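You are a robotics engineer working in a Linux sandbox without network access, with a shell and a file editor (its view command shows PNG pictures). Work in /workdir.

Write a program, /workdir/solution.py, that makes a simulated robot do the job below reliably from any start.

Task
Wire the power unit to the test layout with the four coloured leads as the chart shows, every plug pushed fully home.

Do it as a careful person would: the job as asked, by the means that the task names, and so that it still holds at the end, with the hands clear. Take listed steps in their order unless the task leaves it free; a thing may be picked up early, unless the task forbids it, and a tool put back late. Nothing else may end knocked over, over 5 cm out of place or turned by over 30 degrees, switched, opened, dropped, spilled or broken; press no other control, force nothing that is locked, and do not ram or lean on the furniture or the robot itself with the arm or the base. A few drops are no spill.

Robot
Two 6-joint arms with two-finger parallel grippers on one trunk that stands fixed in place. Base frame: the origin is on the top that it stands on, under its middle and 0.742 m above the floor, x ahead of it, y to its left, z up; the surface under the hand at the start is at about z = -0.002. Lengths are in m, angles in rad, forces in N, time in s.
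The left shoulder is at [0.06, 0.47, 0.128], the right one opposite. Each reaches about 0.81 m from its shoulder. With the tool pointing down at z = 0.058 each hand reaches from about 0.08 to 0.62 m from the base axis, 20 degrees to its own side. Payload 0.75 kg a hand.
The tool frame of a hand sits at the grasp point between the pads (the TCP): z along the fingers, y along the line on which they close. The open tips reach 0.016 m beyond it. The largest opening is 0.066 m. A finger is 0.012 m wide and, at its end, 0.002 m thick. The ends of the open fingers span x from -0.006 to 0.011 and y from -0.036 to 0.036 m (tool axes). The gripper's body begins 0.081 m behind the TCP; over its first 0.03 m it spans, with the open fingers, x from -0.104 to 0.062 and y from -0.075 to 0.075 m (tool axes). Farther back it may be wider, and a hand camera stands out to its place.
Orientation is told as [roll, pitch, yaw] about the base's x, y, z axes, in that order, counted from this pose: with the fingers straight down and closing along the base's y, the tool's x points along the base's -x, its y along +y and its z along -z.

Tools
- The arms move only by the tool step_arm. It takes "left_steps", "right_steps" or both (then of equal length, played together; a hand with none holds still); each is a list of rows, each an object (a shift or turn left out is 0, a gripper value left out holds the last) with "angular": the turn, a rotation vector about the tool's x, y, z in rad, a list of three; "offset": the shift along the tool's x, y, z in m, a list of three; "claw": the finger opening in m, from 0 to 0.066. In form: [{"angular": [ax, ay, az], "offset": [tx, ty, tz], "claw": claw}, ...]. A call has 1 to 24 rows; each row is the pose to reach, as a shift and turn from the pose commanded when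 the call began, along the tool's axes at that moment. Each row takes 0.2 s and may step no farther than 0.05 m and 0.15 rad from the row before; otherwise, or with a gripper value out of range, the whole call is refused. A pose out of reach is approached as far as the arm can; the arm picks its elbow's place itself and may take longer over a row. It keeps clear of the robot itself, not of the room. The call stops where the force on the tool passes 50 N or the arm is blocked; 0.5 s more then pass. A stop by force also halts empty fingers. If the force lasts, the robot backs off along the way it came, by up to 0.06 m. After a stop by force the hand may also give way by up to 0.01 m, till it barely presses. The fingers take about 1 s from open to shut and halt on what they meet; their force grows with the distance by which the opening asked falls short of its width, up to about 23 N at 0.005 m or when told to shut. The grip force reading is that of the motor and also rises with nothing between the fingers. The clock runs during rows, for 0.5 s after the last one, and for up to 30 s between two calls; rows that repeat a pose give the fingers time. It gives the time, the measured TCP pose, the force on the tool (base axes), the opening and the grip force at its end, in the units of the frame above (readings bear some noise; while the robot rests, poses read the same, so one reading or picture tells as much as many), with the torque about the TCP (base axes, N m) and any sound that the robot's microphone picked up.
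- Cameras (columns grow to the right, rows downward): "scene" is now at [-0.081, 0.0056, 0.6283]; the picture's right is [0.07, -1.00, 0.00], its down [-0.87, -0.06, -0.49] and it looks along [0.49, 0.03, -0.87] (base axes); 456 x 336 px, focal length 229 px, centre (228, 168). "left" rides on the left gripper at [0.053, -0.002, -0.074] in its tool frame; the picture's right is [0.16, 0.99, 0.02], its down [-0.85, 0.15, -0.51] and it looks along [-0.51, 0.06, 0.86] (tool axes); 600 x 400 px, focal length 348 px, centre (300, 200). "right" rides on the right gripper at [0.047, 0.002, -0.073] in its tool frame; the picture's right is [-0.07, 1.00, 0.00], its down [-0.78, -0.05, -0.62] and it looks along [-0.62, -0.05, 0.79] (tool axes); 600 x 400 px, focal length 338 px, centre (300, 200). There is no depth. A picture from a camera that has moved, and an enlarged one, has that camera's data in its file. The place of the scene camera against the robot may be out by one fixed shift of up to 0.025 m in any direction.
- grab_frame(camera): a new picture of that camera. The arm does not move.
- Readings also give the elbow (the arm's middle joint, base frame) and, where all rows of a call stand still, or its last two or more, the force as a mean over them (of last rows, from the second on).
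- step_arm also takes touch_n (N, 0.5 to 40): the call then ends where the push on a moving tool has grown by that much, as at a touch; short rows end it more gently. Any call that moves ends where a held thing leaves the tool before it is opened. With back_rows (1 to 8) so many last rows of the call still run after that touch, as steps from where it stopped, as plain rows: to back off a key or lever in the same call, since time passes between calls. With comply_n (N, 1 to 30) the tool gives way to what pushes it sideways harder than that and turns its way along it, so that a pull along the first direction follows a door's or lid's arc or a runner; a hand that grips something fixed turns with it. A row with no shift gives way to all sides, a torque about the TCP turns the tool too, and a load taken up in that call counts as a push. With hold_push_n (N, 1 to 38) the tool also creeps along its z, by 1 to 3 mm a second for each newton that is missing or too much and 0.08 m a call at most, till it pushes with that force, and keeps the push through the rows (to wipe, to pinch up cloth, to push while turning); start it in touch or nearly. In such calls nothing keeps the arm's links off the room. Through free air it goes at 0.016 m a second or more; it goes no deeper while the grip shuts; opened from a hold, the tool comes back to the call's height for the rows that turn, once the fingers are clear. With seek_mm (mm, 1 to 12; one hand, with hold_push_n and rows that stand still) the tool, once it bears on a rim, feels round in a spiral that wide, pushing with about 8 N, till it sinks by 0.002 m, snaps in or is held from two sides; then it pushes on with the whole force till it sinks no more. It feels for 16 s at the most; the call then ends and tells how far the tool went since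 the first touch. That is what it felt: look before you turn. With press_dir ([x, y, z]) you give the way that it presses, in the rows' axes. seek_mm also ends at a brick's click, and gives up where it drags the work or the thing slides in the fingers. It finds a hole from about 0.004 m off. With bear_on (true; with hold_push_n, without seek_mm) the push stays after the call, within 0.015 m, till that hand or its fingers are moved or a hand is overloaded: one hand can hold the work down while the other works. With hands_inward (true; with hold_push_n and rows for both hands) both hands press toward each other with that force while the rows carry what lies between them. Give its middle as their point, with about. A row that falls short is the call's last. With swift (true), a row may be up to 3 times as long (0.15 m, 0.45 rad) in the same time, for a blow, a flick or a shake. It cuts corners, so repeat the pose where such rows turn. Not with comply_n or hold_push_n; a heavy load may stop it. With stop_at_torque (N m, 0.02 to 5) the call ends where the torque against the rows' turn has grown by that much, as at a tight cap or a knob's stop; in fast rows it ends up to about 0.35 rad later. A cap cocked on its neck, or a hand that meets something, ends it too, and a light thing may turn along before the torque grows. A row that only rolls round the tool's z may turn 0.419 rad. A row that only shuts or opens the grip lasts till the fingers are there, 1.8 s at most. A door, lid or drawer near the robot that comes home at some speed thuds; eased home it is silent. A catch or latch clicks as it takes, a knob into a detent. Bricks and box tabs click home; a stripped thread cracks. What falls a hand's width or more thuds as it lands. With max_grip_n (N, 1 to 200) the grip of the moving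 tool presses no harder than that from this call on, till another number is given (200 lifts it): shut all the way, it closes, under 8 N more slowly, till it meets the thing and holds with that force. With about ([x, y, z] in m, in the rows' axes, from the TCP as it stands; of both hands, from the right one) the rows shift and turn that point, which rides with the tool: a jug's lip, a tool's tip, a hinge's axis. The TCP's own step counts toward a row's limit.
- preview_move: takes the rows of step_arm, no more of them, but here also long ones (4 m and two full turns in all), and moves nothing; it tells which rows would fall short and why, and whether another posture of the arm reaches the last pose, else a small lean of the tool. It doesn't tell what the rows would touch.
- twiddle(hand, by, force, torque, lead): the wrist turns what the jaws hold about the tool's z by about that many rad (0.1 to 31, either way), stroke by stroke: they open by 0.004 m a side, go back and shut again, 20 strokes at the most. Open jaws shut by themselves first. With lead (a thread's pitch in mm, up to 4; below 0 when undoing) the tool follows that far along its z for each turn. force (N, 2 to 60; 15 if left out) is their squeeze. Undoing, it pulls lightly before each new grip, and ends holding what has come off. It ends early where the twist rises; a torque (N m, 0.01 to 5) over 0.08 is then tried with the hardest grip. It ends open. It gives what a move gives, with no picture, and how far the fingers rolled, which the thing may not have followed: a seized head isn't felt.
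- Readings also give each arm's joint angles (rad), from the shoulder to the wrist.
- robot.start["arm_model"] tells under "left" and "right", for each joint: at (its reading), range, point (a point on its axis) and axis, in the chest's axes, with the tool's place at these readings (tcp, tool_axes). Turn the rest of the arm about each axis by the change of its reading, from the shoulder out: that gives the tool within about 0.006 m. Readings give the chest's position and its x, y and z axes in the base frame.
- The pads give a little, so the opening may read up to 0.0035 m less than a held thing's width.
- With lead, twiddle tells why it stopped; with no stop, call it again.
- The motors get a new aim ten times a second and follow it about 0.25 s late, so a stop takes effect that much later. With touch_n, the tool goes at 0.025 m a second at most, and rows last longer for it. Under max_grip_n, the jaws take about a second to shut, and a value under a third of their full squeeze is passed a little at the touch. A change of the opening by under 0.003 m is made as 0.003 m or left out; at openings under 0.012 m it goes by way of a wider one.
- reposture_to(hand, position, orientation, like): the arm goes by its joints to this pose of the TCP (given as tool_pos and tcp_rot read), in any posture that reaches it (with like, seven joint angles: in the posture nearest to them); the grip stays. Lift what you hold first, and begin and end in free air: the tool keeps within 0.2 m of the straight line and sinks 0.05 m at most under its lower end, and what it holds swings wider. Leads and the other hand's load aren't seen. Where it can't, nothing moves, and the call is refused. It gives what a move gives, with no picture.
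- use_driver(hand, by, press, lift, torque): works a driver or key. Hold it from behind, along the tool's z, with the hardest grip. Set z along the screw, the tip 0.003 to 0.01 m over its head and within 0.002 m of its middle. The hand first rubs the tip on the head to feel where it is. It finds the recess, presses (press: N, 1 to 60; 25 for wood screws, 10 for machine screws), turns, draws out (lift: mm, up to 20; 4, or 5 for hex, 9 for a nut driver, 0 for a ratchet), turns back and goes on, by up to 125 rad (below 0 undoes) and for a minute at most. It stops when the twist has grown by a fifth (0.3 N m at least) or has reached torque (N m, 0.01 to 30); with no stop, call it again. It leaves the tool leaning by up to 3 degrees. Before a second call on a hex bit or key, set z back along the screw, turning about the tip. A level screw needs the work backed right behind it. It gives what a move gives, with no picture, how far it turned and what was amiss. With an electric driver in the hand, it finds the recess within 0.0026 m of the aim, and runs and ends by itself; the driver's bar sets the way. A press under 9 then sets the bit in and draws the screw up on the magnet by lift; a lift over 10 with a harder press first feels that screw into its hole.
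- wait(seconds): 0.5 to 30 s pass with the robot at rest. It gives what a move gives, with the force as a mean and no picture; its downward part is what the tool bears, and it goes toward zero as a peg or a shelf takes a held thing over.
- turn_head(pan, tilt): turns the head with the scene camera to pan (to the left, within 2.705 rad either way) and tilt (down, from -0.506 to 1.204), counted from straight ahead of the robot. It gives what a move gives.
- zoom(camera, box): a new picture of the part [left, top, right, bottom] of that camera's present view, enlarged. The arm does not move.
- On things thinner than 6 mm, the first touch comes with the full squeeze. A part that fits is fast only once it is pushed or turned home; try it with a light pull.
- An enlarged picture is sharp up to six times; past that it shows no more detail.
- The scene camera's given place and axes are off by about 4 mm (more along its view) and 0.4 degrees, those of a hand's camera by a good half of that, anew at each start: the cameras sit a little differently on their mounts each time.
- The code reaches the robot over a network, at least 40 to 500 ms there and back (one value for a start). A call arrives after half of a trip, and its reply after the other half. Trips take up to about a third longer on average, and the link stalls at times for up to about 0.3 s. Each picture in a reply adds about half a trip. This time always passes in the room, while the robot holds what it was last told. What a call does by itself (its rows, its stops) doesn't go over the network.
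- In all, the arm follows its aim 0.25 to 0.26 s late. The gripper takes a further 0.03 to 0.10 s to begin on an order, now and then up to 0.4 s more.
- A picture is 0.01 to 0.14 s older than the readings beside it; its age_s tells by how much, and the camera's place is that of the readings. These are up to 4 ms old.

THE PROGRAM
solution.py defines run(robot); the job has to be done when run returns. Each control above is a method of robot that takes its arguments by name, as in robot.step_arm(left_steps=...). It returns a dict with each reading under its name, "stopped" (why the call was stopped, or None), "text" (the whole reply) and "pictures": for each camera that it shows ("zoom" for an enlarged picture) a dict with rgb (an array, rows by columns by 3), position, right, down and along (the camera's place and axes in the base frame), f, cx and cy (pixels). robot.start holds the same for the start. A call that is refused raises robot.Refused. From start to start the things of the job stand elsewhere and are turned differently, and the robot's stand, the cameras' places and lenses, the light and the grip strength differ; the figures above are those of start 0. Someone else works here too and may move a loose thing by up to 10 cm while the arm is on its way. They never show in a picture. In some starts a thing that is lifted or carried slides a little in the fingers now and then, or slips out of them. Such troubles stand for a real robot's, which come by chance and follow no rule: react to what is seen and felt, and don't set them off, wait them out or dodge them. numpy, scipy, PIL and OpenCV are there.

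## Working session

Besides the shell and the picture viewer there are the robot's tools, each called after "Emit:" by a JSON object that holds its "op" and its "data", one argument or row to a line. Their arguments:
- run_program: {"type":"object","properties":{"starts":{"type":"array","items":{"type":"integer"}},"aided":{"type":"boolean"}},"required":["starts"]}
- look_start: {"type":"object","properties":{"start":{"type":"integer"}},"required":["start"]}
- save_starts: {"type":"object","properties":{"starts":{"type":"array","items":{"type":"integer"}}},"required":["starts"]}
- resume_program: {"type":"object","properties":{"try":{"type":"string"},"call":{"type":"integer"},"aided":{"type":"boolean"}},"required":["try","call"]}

Start 0 reads:
t: 0.0
left_tool_pos: [0.2689, 0.1064, 0.2888]
left_tcp_rot: [0.021, 0.012, -0.005]
left_force: [0.0, 0.7, 0.1]
left_torque: [0.03, 0.02, -0.02]
left_grip_width: 0.0659
left_grasp_force: 0.1
left_joint angles: [1.049, 0.267, 0.0, 1.009, 0.002, 1.888, 1.042]
left_elbow: [0.1279, 0.3509, 0.402]
right_tool_pos: [0.2638, -0.1182, 0.301]
right_tcp_rot: [-0.019, 0.012, 0.007]
right_force: [-0.6, 0.4, 0.2]
right_torque: [0.02, -0.03, -0.03]
right_grip_width: 0.0659
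right_grasp_force: 0.0
right_joint angles: [1.045, 0.229, 0.0, 1.023, 0.002, 1.913, 1.038]
right_elbow: [0.1229, -0.3609, 0.407]
chest position: [0.0001, 0.0002, 0.1279]
chest axes: [[1.0, -0.0005, 0.0], [0.0005, 1.0, 0.0], [0.0, 0.0, 1.0]]
head pan, tilt: [0.07, 1.054]
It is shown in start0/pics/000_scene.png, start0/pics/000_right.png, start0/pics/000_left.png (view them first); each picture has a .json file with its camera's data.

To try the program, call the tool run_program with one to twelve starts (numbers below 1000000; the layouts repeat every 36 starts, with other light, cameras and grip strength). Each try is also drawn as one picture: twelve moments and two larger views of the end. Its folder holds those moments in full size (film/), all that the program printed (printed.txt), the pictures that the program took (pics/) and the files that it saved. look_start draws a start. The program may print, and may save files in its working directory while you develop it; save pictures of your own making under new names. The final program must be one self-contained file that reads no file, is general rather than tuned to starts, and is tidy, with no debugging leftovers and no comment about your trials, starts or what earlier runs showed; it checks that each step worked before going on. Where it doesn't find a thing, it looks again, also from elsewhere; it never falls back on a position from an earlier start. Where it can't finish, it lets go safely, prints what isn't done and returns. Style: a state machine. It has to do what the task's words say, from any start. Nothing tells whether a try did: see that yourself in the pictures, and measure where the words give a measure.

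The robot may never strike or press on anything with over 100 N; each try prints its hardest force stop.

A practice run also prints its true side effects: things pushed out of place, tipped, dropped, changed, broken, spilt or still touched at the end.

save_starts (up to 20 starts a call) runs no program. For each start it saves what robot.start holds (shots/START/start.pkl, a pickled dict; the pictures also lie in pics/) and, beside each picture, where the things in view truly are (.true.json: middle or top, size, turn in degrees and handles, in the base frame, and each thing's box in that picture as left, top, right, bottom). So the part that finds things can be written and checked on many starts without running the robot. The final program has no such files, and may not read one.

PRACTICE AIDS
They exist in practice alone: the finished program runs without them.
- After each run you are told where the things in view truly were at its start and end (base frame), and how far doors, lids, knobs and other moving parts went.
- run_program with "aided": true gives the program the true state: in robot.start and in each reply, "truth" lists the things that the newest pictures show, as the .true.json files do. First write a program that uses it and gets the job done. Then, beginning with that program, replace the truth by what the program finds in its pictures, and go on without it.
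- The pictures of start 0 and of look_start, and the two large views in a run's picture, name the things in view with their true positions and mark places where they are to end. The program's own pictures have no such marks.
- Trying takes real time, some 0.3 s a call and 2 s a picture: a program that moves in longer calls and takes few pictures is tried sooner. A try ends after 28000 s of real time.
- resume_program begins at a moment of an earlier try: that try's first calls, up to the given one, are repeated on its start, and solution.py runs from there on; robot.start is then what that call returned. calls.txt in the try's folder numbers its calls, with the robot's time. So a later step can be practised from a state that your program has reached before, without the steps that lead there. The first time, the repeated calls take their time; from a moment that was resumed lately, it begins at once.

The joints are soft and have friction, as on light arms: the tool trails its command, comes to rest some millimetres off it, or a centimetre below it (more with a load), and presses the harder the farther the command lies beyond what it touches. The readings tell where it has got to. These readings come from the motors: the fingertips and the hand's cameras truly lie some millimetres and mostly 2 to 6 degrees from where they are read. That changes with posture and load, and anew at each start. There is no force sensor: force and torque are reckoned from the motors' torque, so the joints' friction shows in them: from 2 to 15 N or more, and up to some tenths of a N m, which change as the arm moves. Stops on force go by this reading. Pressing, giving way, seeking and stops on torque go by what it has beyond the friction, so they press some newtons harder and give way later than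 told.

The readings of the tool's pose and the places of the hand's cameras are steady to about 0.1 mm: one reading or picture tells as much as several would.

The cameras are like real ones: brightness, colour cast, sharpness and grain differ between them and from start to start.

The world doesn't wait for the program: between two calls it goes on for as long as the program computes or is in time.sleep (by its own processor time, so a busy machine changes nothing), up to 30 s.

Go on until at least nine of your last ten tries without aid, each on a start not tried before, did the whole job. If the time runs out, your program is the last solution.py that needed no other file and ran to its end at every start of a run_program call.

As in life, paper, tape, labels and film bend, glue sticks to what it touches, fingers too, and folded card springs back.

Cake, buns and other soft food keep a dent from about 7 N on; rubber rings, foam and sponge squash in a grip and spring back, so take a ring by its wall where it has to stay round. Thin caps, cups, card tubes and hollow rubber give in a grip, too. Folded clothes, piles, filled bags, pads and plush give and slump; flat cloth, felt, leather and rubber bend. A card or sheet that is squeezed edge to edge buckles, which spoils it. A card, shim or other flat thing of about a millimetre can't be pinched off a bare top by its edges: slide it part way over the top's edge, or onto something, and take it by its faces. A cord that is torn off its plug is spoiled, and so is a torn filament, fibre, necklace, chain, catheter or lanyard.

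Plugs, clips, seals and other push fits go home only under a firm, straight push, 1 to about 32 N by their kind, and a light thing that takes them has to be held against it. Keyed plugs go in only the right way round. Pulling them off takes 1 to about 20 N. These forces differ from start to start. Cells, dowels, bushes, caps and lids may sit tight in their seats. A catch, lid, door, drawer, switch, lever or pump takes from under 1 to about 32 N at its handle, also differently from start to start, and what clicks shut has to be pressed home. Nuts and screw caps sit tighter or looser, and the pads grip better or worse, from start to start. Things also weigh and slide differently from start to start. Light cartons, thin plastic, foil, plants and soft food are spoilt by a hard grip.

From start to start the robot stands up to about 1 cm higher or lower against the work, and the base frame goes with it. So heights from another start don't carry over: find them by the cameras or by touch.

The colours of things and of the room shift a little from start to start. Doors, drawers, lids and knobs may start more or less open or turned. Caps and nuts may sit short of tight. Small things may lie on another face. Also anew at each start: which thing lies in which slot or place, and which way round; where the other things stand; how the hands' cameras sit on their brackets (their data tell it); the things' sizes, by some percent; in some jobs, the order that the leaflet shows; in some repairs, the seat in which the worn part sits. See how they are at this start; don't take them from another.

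```bash
cd /workdir && ls -laR . | head -50 && cat start0/pics/*.json; nproc; free -g; python3 --version
```

```text
.:
total 16
drwxr-xr-x  4 agent agent 4096 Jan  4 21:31 .
drwxr-xr-x 22 root  root  4096 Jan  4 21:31 ..
drwxr-xr-x  2 agent agent 4096 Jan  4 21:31 pics
drwxr-xr-x  3 agent agent 4096 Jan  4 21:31 start0

./pics:
total 8
drwxr-xr-x 2 agent agent 4096 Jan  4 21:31 .
drwxr-xr-x 4 agent agent 4096 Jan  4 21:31 ..

./start0:
total 12
drwxr-xr-x 3 agent agent 4096 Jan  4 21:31 .
drwxr-xr-x 4 agent agent 4096 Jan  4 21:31 ..
drwxr-xr-x 2 agent agent 4096 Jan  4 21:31 pics

./start0/pics:
total 952
drwxr-xr-x 2 agent agent   4096 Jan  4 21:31 .
drwxr-xr-x 3 agent agent   4096 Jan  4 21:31 ..
-rw-r--r-- 1 agent agent    197 Jan  1  1970 000_left.json
-rw-r--r-- 1 agent agent 384434 Jan  1  1970 000_left.png
-rw-r--r-- 1 agent agent    199 Jan  1  1970 000_right.json
-rw-r--r-- 1 agent agent 332172 Jan  1  1970 000_right.png
-rw-r--r-- 1 agent agent    196 Jan  1  1970 000_scene.json
-rw-r--r-- 1 agent agent 233020 Jan  1  1970 000_scene.png
{"position": [0.2153, 0.1037, 0.3635], "right": [-0.16, 0.9871, -0.0027], "down": [0.8527, 0.1396, 0.5034], "along": [0.4972, 0.0783, -0.8641], "f": 348.2, "cx": 300.0, "cy": 200.0, "age_s": 0.044}{"position": [0.2174, -0.1162, 0.3758], "right": [0.0656, 0.9975, -0.0254], "down": [0.7922, -0.0366, 0.6093], "along": [0.6069, -0.06, -0.7926], "f": 338.4, "cx": 300.0, "cy": 200.0, "age_s": 0.042}{"position": [-0.081, 0.0056, 0.6283], "right": [0.07, -0.9975, 0.0], "down": [-0.8675, -0.0609, -0.4938], "along": [0.4925, 0.0346, -0.8696], "f": 228.9, "cx": 228.0, "cy": 168.0, "age_s": 0.046}2
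               total        used        free      shared  buff/cache   available
Mem:               3           0           3           0           0           3
Swap:              0           0           0
Python 3.13.15
```

View /workdir/start0/pics/000_scene.png

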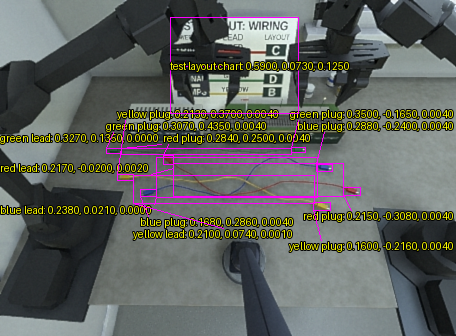

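View /workdir/start0/pics/000_right.png

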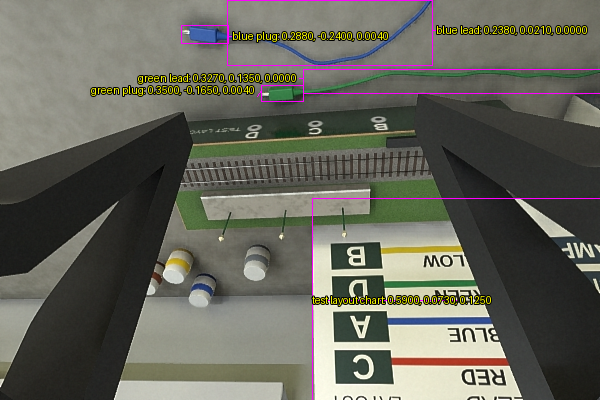

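View /workdir/start0/pics/000_left.png

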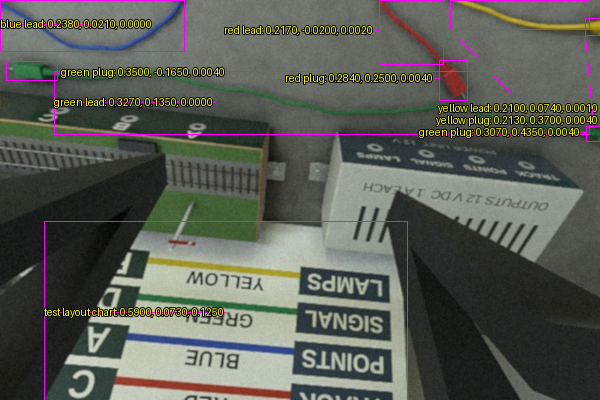

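Emit:
{"op": "save_starts", "data": {
  "starts": [0,1,2,3,4,5,6,7,8,9,10,11,12,13,14,15,16,17,18,19]
}}

```text
shots/0: start.pkl, pics/000_scene.true.json, pics/000_right.true.json, pics/000_left.true.json
shots/1: start.pkl, pics/000_scene.true.json, pics/000_right.true.json, pics/000_left.true.json
shots/2: start.pkl, pics/000_scene.true.json, pics/000_right.true.json, pics/000_left.true.json
start 3: the simulator could not run this start; take another
shots/4: start.pkl, pics/000_scene.true.json, pics/000_right.true.json, pics/000_left.true.json
shots/5: start.pkl, pics/000_scene.true.json, pics/000_right.true.json, pics/000_left.true.json
shots/6: start.pkl, pics/000_scene.true.json, pics/000_right.true.json, pics/000_left.true.json
shots/7: start.pkl, pics/000_scene.true.json, pics/000_right.true.json, pics/000_left.true.json
shots/8: start.pkl, pics/000_scene.true.json, pics/000_right.true.json, pics/000_left.true.json
shots/9: start.pkl, pics/000_scene.true.json, pics/000_right.true.json, pics/000_left.true.json
shots/10: start.pkl, pics/000_scene.true.json, pics/000_right.true.json, pics/000_left.true.json
shots/11: start.pkl, pics/000_scene.true.json, pics/000_right.true.json, pics/000_left.true.json
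shots/12: start.pkl, pics/000_scene.true.json, pics/000_right.true.json, pics/000_left.true.json
shots/13: start.pkl, pics/000_scene.true.json, pics/000_right.true.json, pics/000_left.true.json
shots/14: start.pkl, pics/000_scene.true.json, pics/000_right.true.json, pics/000_left.true.json
shots/15: start.pkl, pics/000_scene.true.json, pics/000_right.true.json, pics/000_left.true.json
shots/16: start.pkl, pics/000_scene.true.json, pics/000_right.true.json, pics/000_left.true.json
shots/17: start.pkl, pics/000_scene.true.json, pics/000_right.true.json, pics/000_left.true.json
shots/18: start.pkl, pics/000_scene.true.json, pics/000_right.true.json, pics/000_left.true.json
shots/19: start.pkl, pics/000_scene.true.json, pics/000_right.true.json, pics/000_left.true.json
```

Emit:
{"op": "look_start", "data": {
  "start": 1
}}

```text
t: 0.0
left_tool_pos: [0.3097, 0.1727, 0.3065]
left_tcp_rot: [0.015, 0.014, -0.005]
left_force: [-0.4, 0.1, 0.1]
left_torque: [0.0, 0.02, 0.01]
left_grip_width: 0.066
left_grasp_force: 0.1
left_joint angles: [0.871, 0.161, 0.0, 1.101, 0.002, 1.902, 0.866]
left_elbow: [0.1291, 0.388, 0.4149]
right_tool_pos: [0.2823, -0.0512, 0.2582]
right_tcp_rot: [-0.021, 0.014, 0.011]
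right_force: [-1.0, -0.8, 0.5]
right_torque: [0.04, -0.02, -0.02]
right_grip_width: 0.066
right_grasp_force: 0.2
right_joint angles: [1.082, 0.492, 0.0, 0.761, 0.002, 1.913, 1.072]
right_elbow: [0.1511, -0.2991, 0.3639]
chest position: [0.0, 0.0002, 0.1281]
chest axes: [[1.0, -0.0004, 0.0], [0.0004, 1.0, 0.0], [0.0, 0.0, 1.0]]
head pan, tilt: [0.002, 1.016]
pictures: runs/002_start1/pics/000_scene.png, runs/002_start1/pics/000_right.png, runs/002_start1/pics/000_left.png
```

```bash
cd /workdir && cat shots/0/pics/000_scene.true.json; echo; cat shots/0/pics/000_left.true.json; echo; python3 -c "
import pickle
d=pickle.load(open('shots/0/start.pkl','rb'))
for k,v in d.items():
    if k=='pictures':
        for c,p in v.items(): print(c,{a:(b.shape if a=='rgb' else b) for a,b in p.items()})
    else: print(k,repr(v))
"; pip list 2>/dev/null; fc-list | head
```

```text
{"time_s": 0.0, "things": [{"name": "red lead", "centre": [0.217, -0.02, 0.002], "corners": [[0.222, -0.288, 0.004], [0.222, -0.288, 0.004], [0.27, 0.233, 0.004], [0.27, 0.233, 0.004]], "top_z": 0.004, "box": [173, 163, 343, 196]}, {"name": "red plug", "centre": [0.284, 0.25, 0.004], "size": [0.013, 0.013, 0.047], "yaw": 62.0, "tilt": 90, "foot_top_z": [-0.002, 0.011], "box": [163, 155, 173, 164]}, {"name": "red plug", "centre": [0.215, -0.308, 0.004], "size": [0.013, 0.013, 0.047], "yaw": 143.0, "tilt": 90, "foot_top_z": [-0.002, 0.011], "box": [343, 187, 360, 195]}, {"name": "blue lead", "centre": [0.238, 0.021, 0.0], "corners": [[0.176, 0.266, 0.004], [0.291, -0.219, 0.004], [0.291, -0.219, 0.004], [0.176, 0.266, 0.004]], "top_z": 0.004, "box": [156, 157, 317, 197]}, {"name": "blue plug", "centre": [0.168, 0.286, 0.004], "size": [0.013, 0.013, 0.047], "yaw": 49.0, "tilt": 90, "foot_top_z": [-0.002, 0.011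], "box": [140, 189, 156, 196]}, {"name": "blue plug", "centre": [0.288, -0.24, 0.004], "size": [0.013, 0.013, 0.047], "yaw": 51.0, "tilt": 90, "foot_top_z": [-0.002, 0.011], "box": [316, 164, 332, 171]}, {"name": "green lead", "centre": [0.327, 0.135, 0.0], "corners": [[0.308, 0.413, 0.004], [0.349, -0.143, 0.004], [0.349, -0.143, 0.004], [0.308, 0.413, 0.004]], "top_z": 0.004, "box": [121, 148, 291, 154]}, {"name": "green plug", "centre": [0.307, 0.435, 0.004], "size": [0.013, 0.013, 0.047], "yaw": -4.0, "tilt": 90, "foot_top_z": [-0.002, 0.011], "box": [106, 148, 121, 153]}, {"name": "green plug", "centre": [0.35, -0.165, 0.004], "size": [0.013, 0.013, 0.047], "yaw": -175.0, "tilt": 90, "foot_top_z": [-0.002, 0.011], "box": [291, 147, 305, 152]}, {"name": "yellow lead", "centre": [0.21, 0.074, 0.001], "corners": [[0.168, -0.196, 0.004], [0.168, -0.196, 0.004], [0.216, 0.348, 0.004], [0.216, 0.348, 0.004]], "top_z": 0.004, "box": [133, 175, 314, 203]}, {"name": "yellow plug", "centre": [0.213, 0.37, 0.004], "size": [0.013, 0.013, 0.047], "yaw": 47.0, "tilt": 90, "foot_top_z": [-0.002, 0.011], "box": [117, 174, 133, 180]}, {"name": "yellow plug", "centre": [0.16, -0.216, 0.004], "size": [0.013, 0.013, 0.047], "yaw": 119.0, "tilt": 90, "foot_top_z": [-0.002, 0.011], "box": [313, 202, 330, 210]}, {"name": "test layout chart", "centre": [0.59, 0.073, 0.125], "size": [0.401, 0.181, 0.253], "yaw": -86.0, "tilt": 0, "foot_top_z": [-0.002, 0.251], "box": [170, 17, 298, 113]}]}
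{"time_s": 0.0, "things": [{"name": "red lead", "centre": [0.217, -0.02, 0.002], "corners": [[0.222, -0.288, 0.004], [0.222, -0.288, 0.004], [0.27, 0.233, 0.004], [0.27, 0.233, 0.004]], "top_z": 0.004, "box": [379, 0, 443, 64]}, {"name": "red plug", "centre": [0.284, 0.25, 0.004], "size": [0.013, 0.013, 0.047], "yaw": 62.0, "tilt": 90, "foot_top_z": [-0.002, 0.011], "box": [439, 60, 467, 100]}, {"name": "red plug", "centre": [0.215, -0.308, 0.004], "size": [0.013, 0.013, 0.047], "yaw": 143.0, "tilt": 90, "foot_top_z": [-0.002, 0.011]}, {"name": "blue lead", "centre": [0.238, 0.021, 0.0], "corners": [[0.176, 0.266, 0.004], [0.291, -0.219, 0.004], [0.291, -0.219, 0.004], [0.176, 0.266, 0.004]], "top_z": 0.004, "box": [0, 0, 184, 51]}, {"name": "blue plug", "centre": [0.168, 0.286, 0.004], "size": [0.013, 0.013, 0.047], "yaw": 49.0, "tilt": 90, "foot_top_z": [-0.002, 0.011]}, {"name": "blue plug", "centre": [0.288, -0.24, 0.004], "size": [0.013, 0.013, 0.047], "yaw": 51.0, "tilt": 90, "foot_top_z": [-0.002, 0.011]}, {"name": "green lead", "centre": [0.327, 0.135, 0.0], "corners": [[0.308, 0.413, 0.004], [0.349, -0.143, 0.004], [0.349, -0.143, 0.004], [0.308, 0.413, 0.004]], "top_z": 0.004, "box": [54, 71, 589, 134]}, {"name": "green plug", "centre": [0.307, 0.435, 0.004], "size": [0.013, 0.013, 0.047], "yaw": -4.0, "tilt": 90, "foot_top_z": [-0.002, 0.011], "box": [586, 126, 600, 141]}, {"name": "green plug", "centre": [0.35, -0.165, 0.004], "size": [0.013, 0.013, 0.047], "yaw": -175.0, "tilt": 90, "foot_top_z": [-0.002, 0.011], "box": [6, 61, 57, 80]}, {"name": "yellow lead", "centre": [0.21, 0.074, 0.001], "corners": [[0.168, -0.196, 0.004], [0.168, -0.196, 0.004], [0.216, 0.348, 0.004], [0.216, 0.348, 0.004]], "top_z": 0.004, "box": [450, 0, 589, 29]}, {"name": "yellow plug",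 "centre": [0.213, 0.37, 0.004], "size": [0.013, 0.013, 0.047], "yaw": 47.0, "tilt": 90, "foot_top_z": [-0.002, 0.011], "box": [585, 18, 600, 35]}, {"name": "yellow plug", "centre": [0.16, -0.216, 0.004], "size": [0.013, 0.013, 0.047], "yaw": 119.0, "tilt": 90, "foot_top_z": [-0.002, 0.011]}, {"name": "test layout chart", "centre": [0.59, 0.073, 0.125], "size": [0.401, 0.181, 0.253], "yaw": -86.0, "tilt": 0, "foot_top_z": [-0.002, 0.251], "box": [44, 221, 407, 400]}]}
stopped None
text 't: 0.0\nleft_tool_pos: [0.2689, 0.1064, 0.2888]\nleft_tcp_rot: [0.021, 0.012, -0.005]\nleft_force: [0.0, 0.7, 0.1]\nleft_torque: [0.03, 0.02, -0.02]\nleft_grip_width: 0.0659\nleft_grasp_force: 0.1\nleft_joint angles: [1.049, 0.267, 0.0, 1.009, 0.002, 1.888, 1.042]\nleft_elbow: [0.1279, 0.3509, 0.402]\nright_tool_pos: [0.2638, -0.1182, 0.301]\nright_tcp_rot: [-0.019, 0.012, 0.007]\nright_force: [-0.6, 0.4, 0.2]\nright_torque: [0.02, -0.03, -0.03]\nright_grip_width: 0.0659\nright_grasp_force: 0.0\nright_joint angles: [1.045, 0.229, 0.0, 1.023, 0.002, 1.913, 1.038]\nright_elbow: [0.1229, -0.3609, 0.407]\nchest position: [0.0001, 0.0002, 0.1279]\nchest axes: [[1.0, -0.0005, 0.0], [0.0005, 1.0, 0.0], [0.0, 0.0, 1.0]]\nhead pan, tilt: [0.07, 1.054]'
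t 0.0
left_tool_pos [0.2689, 0.1064, 0.2888]
left_tcp_rot [0.021, 0.012, -0.005]
left_force [0.0, 0.7, 0.1]
left_torque [0.03, 0.02, -0.02]
left_grip_width 0.0659
left_grasp_force 0.1
left_joint angles [1.049, 0.267, 0.0, 1.009, 0.002, 1.888, 1.042]
left_elbow [0.1279, 0.3509, 0.402]
right_tool_pos [0.2638, -0.1182, 0.301]
right_tcp_rot [-0.019, 0.012, 0.007]
right_force [-0.6, 0.4, 0.2]
right_torque [0.02, -0.03, -0.03]
right_grip_width 0.0659
right_grasp_force 0.0
right_joint angles [1.045, 0.229, 0.0, 1.023, 0.002, 1.913, 1.038]
right_elbow [0.1229, -0.3609, 0.407]
chest position [0.0001, 0.0002, 0.1279]
chest axes [[1.0, -0.0005, 0.0], [0.0005, 1.0, 0.0], [0.0, 0.0, 1.0]]
head pan, tilt [0.07, 1.054]
scene {'position': array([-0.081 ,  0.0056,  0.6283]), 'right': array([ 0.07  , -0.9975,  0.    ]), 'down': array([-0.8675, -0.0609, -0.4938]), 'along': array([ 0.4925,  0.0346, -0.8696]), 'f': 228.9, 'cx': 228.0, 'cy': 168.0, 'age_s': 0.046, 'rgb': (336, 456, 3)}
right {'position': array([ 0.2174, -0.1162,  0.3758]), 'right': array([ 0.0656,  0.9975, -0.0254]), 'down': array([ 0.7922, -0.0366,  0.6093]), 'along': array([ 0.6069, -0.06  , -0.7926]), 'f': 338.4, 'cx': 300.0, 'cy': 200.0, 'age_s': 0.042, 'rgb': (400, 600, 3)}
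left {'position': array([0.2153, 0.1037, 0.3635]), 'right': array([-0.16  ,  0.9871, -0.0027]), 'down': array([0.8527, 0.1396, 0.5034]), 'along': array([ 0.4972,  0.0783, -0.8641]), 'f': 348.2, 'cx': 300.0, 'cy': 200.0, 'age_s': 0.044, 'rgb': (400, 600, 3)}
arm_model {'left': {'at': [1.04894, 0.26756, 0.0, 1.00897, 0.00105, 1.88897, 1.04266], 'range': [[-3.05433, 3.05433], [-1.81514, 1.22173], [0.0, 0.0], [0.03491, 3.10669], [-3.05433, 3.05433], [-1.8326, 2.19911], [-3.05433, 3.05433]], 'point': [[0.06, 0.47, -0.048], [0.06, 0.47, 0.0], [0.06, 0.47, 0.0], [0.1282, 0.3515, 0.2736], [0.2236, 0.1855, 0.3316], [0.2713, 0.1026, 0.3606], [0.27, 0.1047, 0.2559]], 'axis': [[0.0, 0.0, -1.0], [0.8669, 0.4985, 0.0], [0.0, 0.0, 0.0], [0.8669, 0.4985, 0.0], [-0.4771, 0.8296, -0.2899], [0.867, 0.4983, -0.001], [0.0128, -0.0202, 0.9997]], 'slides': [False, False, False, False, False, False, False], 'tcp': [0.2688, 0.1066, 0.1609], 'tool_axes': [[-0.9999, 0.0056, 0.0121], [0.0059, 0.9998, 0.0202], [-0.012, 0.0202, -0.9997]]}, 'right': {'at': [1.04563, 0.22951, 0.0, 1.02259, 0.00122, 1.91288, 1.03777], 'range': [[-3.05433, 3.05433], [-1.81514, 1.22173], [0.0, 0.0], [0.03491, 3.10669], [-3.05433, 3.05433], [-1.8326, 2.19911], [-3.05433, 3.05433]], 'point': [[0.06, -0.47, -0.048], [0.06, -0.47, 0.0], [0.06, -0.47, 0.0], [0.1233, -0.3608, 0.2786], [0.2185, -0.1965, 0.3413], [0.2661, -0.1143, 0.3727], [0.2648, -0.1163, 0.2679]], 'axis': [[0.0, 0.0, 1.0], [-0.8653, 0.5013, 0.0], [0.0, 0.0, 0.0], [-0.8653, 0.5013, 0.0], [0.4761, 0.8217, 0.3134], [-0.8654, 0.501, 0.0011], [-0.0126, -0.0196, -0.9997]], 'slides': [False, False, False, False, False, False, False], 'tcp': [0.2637, -0.1182, 0.173], 'tool_axes': [[-0.9999, -0.0073, 0.012], [-0.0075, 0.9998, -0.0195], [-0.0118, -0.0195, -0.9997]]}}bash: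 fc-list: command not found
```

Emit:
{"op": "save_starts", "data": {
  "starts": [20,21,22,23,24,25,26,27,28,29,30,31,32,33,34,35]
}}

```text
shots/20: start.pkl, pics/000_scene.true.json, pics/000_right.true.json, pics/000_left.true.json
shots/21: start.pkl, pics/000_scene.true.json, pics/000_right.true.json, pics/000_left.true.json
shots/22: start.pkl, pics/000_scene.true.json, pics/000_right.true.json, pics/000_left.true.json
shots/23: start.pkl, pics/000_scene.true.json, pics/000_right.true.json, pics/000_left.true.json
shots/24: start.pkl, pics/000_scene.true.json, pics/000_right.true.json, pics/000_left.true.json
shots/25: start.pkl, pics/000_scene.true.json, pics/000_right.true.json, pics/000_left.true.json
shots/26: start.pkl, pics/000_scene.true.json, pics/000_right.true.json, pics/000_left.true.json
shots/27: start.pkl, pics/000_scene.true.json, pics/000_right.true.json, pics/000_left.true.json
shots/28: start.pkl, pics/000_scene.true.json, pics/000_right.true.json, pics/000_left.true.json
shots/29: start.pkl, pics/000_scene.true.json, pics/000_right.true.json, pics/000_left.true.json
shots/30: start.pkl, pics/000_scene.true.json, pics/000_right.true.json, pics/000_left.true.json
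shots/31: start.pkl, pics/000_scene.true.json, pics/000_right.true.json, pics/000_left.true.json
shots/32: start.pkl, pics/000_scene.true.json, pics/000_right.true.json, pics/000_left.true.json
shots/33: start.pkl, pics/000_scene.true.json, pics/000_right.true.json, pics/000_left.true.json
shots/34: start.pkl, pics/000_scene.true.json, pics/000_right.true.json, pics/000_left.true.json
shots/35: start.pkl, pics/000_scene.true.json, pics/000_right.true.json, pics/000_left.true.json
```

```bash
cd /workdir && mkdir -p dev tmp && cat > dev/mont.py <<'E'
import pickle,glob,numpy as np,cv2,os
from PIL import Image
def mont(ims,cols):
    h=max(i.shape[0] for i in ims);w=max(i.shape[1] for i in ims)
    rows=(len(ims)+cols-1)//cols
    M=np.zeros((rows*h,cols*w,3),np.uint8)
    for k,i in enumerate(ims):
        M[k//cols*h:k//cols*h+i.shape[0],k%cols*w:k%cols*w+i.shape[1]]=i
    return M
if __name__=='__main__':
    ims=[]
    for s in range(36):
        f=f'shots/{s}/start.pkl'
        if not os.path.exists(f): continue
        d=pickle.load(open(f,'rb'))
        im=d['pictures']['scene']['rgb'].copy()
        cv2.putText(im,str(s),(5,20),0,0.7,(255,255,0),2)
        ims.append(im)
    for k in range(3):
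        Image.fromarray(mont(ims[k*12:k*12+12],4)).save(f'tmp/m{k}.png')
E
python3 dev/mont.py; python3 -c "
import cv2,scipy,numpy,PIL;print(cv2.__version__,scipy.__version__,numpy.__version__,PIL.__version__)
try:
  import matplotlib;print(matplotlib.__version__)
except Exception as e: print(e)
"
python3 -c "
import pickle,json,os,numpy as np
for s in range(36):
    f=f'shots/{s}/start.pkl'
    if not os.path.exists(f): continue
    d=pickle.load(open(f,'rb'))
    t=json.load(open(f'shots/{s}/pics/000_scene.true.json'))['things']
    print(s,d['left_tool_pos'],d['right_tool_pos'],[round(d['pictures'][c]['f']) for c in ('scene','left','right')],d['head pan, tilt'])
    print('   ',[(x['name'][0],x['centre'][:2]) for x in t if 'plug' in x['name']], [x['size'] for x in t if 'plug' in x['name']][0])
    print('   ',[(x['name'],x['centre'],x.get('yaw'),x.get('size'),x.get('foot_top_z')) for x in t if 'plug' not in x['name'] and 'lead' not in x['name']])
"
```

```text
4.12.0 1.16.1 2.3.5 12.3.0
No module named 'matplotlib'
0 [0.2689, 0.1064, 0.2888] [0.2638, -0.1182, 0.301] [229, 348, 338] [0.07, 1.054]
    [('r', [0.284, 0.25]), ('r', [0.215, -0.308]), ('b', [0.168, 0.286]), ('b', [0.288, -0.24]), ('g', [0.307, 0.435]), ('g', [0.35, -0.165]), ('y', [0.213, 0.37]), ('y', [0.16, -0.216])] [0.013, 0.013, 0.047]
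    [('test layout chart', [0.59, 0.073, 0.125], -86.0, [0.401, 0.181, 0.253], [-0.002, 0.251])]
1 [0.3097, 0.1727, 0.3065] [0.2823, -0.0512, 0.2582] [205, 294, 356] [0.002, 1.016]
    [('r', [0.248, 0.285]), ('r', [0.329, -0.31]), ('b', [0.021, 0.261]), ('b', [0.182, -0.317]), ('g', [0.091, 0.303]), ('g', [0.236, -0.279]), ('y', [0.192, 0.389]), ('y', [0.102, -0.15])] [0.013, 0.013, 0.046]
    [('test layout chart', [0.554, 0.096, 0.12], -86.0, [0.409, 0.185, 0.258], [-0.01, 0.249]), ('grey model paint pot', [0.574, -0.223, 0.015], 35.0, [0.035, 0.035, 0.048], [-0.01, 0.039])]
2 [0.3112, 0.1694, 0.2934] [0.2658, -0.112, 0.2953] [171, 325, 352] [-0.258, 1.072]
    [('r', [0.38, 0.252]), ('r', [0.39, -0.347]), ('b', [0.143, 0.179]), ('b', [0.181, -0.353]), ('g', [0.363, 0.301]), ('g', [0.313, -0.261]), ('y', [0.251, 0.319]), ('y', [0.283, -0.279])] [0.012, 0.012, 0.046]
    [('test layout chart', [0.647, 0.069, 0.131], -89.0, [0.432, 0.195, 0.273], [-0.005, 0.268])]
4 [0.2943, 0.1969, 0.3067] [0.2831, -0.0478, 0.2612] [185, 330, 286] [-0.028, 1.11]
    [('r', [0.297, 0.246]), ('r', [0.36, -0.324]), ('b', [0.17, 0.188]), ('b', [0.193, -0.38]), ('g', [0.296, 0.309]), ('g', [0.375, -0.252]), ('y', [0.063, 0.289]), ('y', [0.262, -0.241])] [0.012, 0.012, 0.045]
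    [('test layout chart', [0.612, 0.125, 0.131], -83.0, [0.431, 0.195, 0.273], [-0.005, 0.267])]
5 [0.3031, 0.1831, 0.2654] [0.283, -0.0489, 0.2641] [214, 353, 316] [0.002, 1.037]
    [('r', [0.376, 0.29]), ('r', [0.278, -0.305]), ('b', [0.159, 0.288]), ('b', [0.157, -0.271]), ('g', [0.333, 0.414]), ('g', [0.28, -0.183]), ('y', [0.206, 0.333]), ('y', [0.191, -0.17])] [0.013, 0.013, 0.047]
    [('test layout chart', [0.607, 0.041, 0.118], -96.0, [0.391, 0.176, 0.247], [-0.006, 0.241])]
6 [0.3025, 0.184, 0.2663] [0.2826, -0.0506, 0.2646] [193, 340, 337] [0.22, 0.977]
    [('r', [0.302, 0.284]), ('r', [0.27, -0.286]), ('b', [0.249, 0.302]), ('b', [0.202, -0.228]), ('g', [0.28, 0.396]), ('g', [0.308, -0.204]), ('y', [0.313, -0.067])] [0.013, 0.013, 0.047]
    [('test layout chart', [0.599, 0.099, 0.118], -93.0, [0.392, 0.177, 0.248], [-0.005, 0.242]), ('grey model paint pot', [0.584, -0.224, 0.02], 55.0, [0.033, 0.033, 0.051], [-0.005, 0.046])]
7 [0.3093, 0.1723, 0.293] [0.3284, -0.1264, 0.2583] [199, 318, 331] [-0.009, 1.018]
    [('r', [0.208, 0.242]), ('r', [0.215, -0.327]), ('b', [0.129, 0.305]), ('b', [0.119, -0.267]), ('g', [0.383, 0.294]), ('g', [0.307, -0.223]), ('y', [0.255, 0.379]), ('y', [0.215, -0.22])] [0.012, 0.012, 0.046]
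    [('test layout chart', [0.632, 0.034, 0.119], -95.0, [0.406, 0.183, 0.257], [-0.01, 0.247]), ('grey model paint pot', [0.649, -0.254, 0.015], 86.0, [0.034, 0.034, 0.049], [-0.01, 0.039])]Traceback (most recent call last):
  File "<string>", line 8, in <module>
    print(s,d['left_tool_pos'],d['right_tool_pos'],[round(d['pictures'][c]['f']) for c in ('scene','left','right')],d['head pan, tilt'])
                                                                                                                    ~^^^^^^^^^^^^^^^^^^
KeyError: 'head pan, tilt'
```

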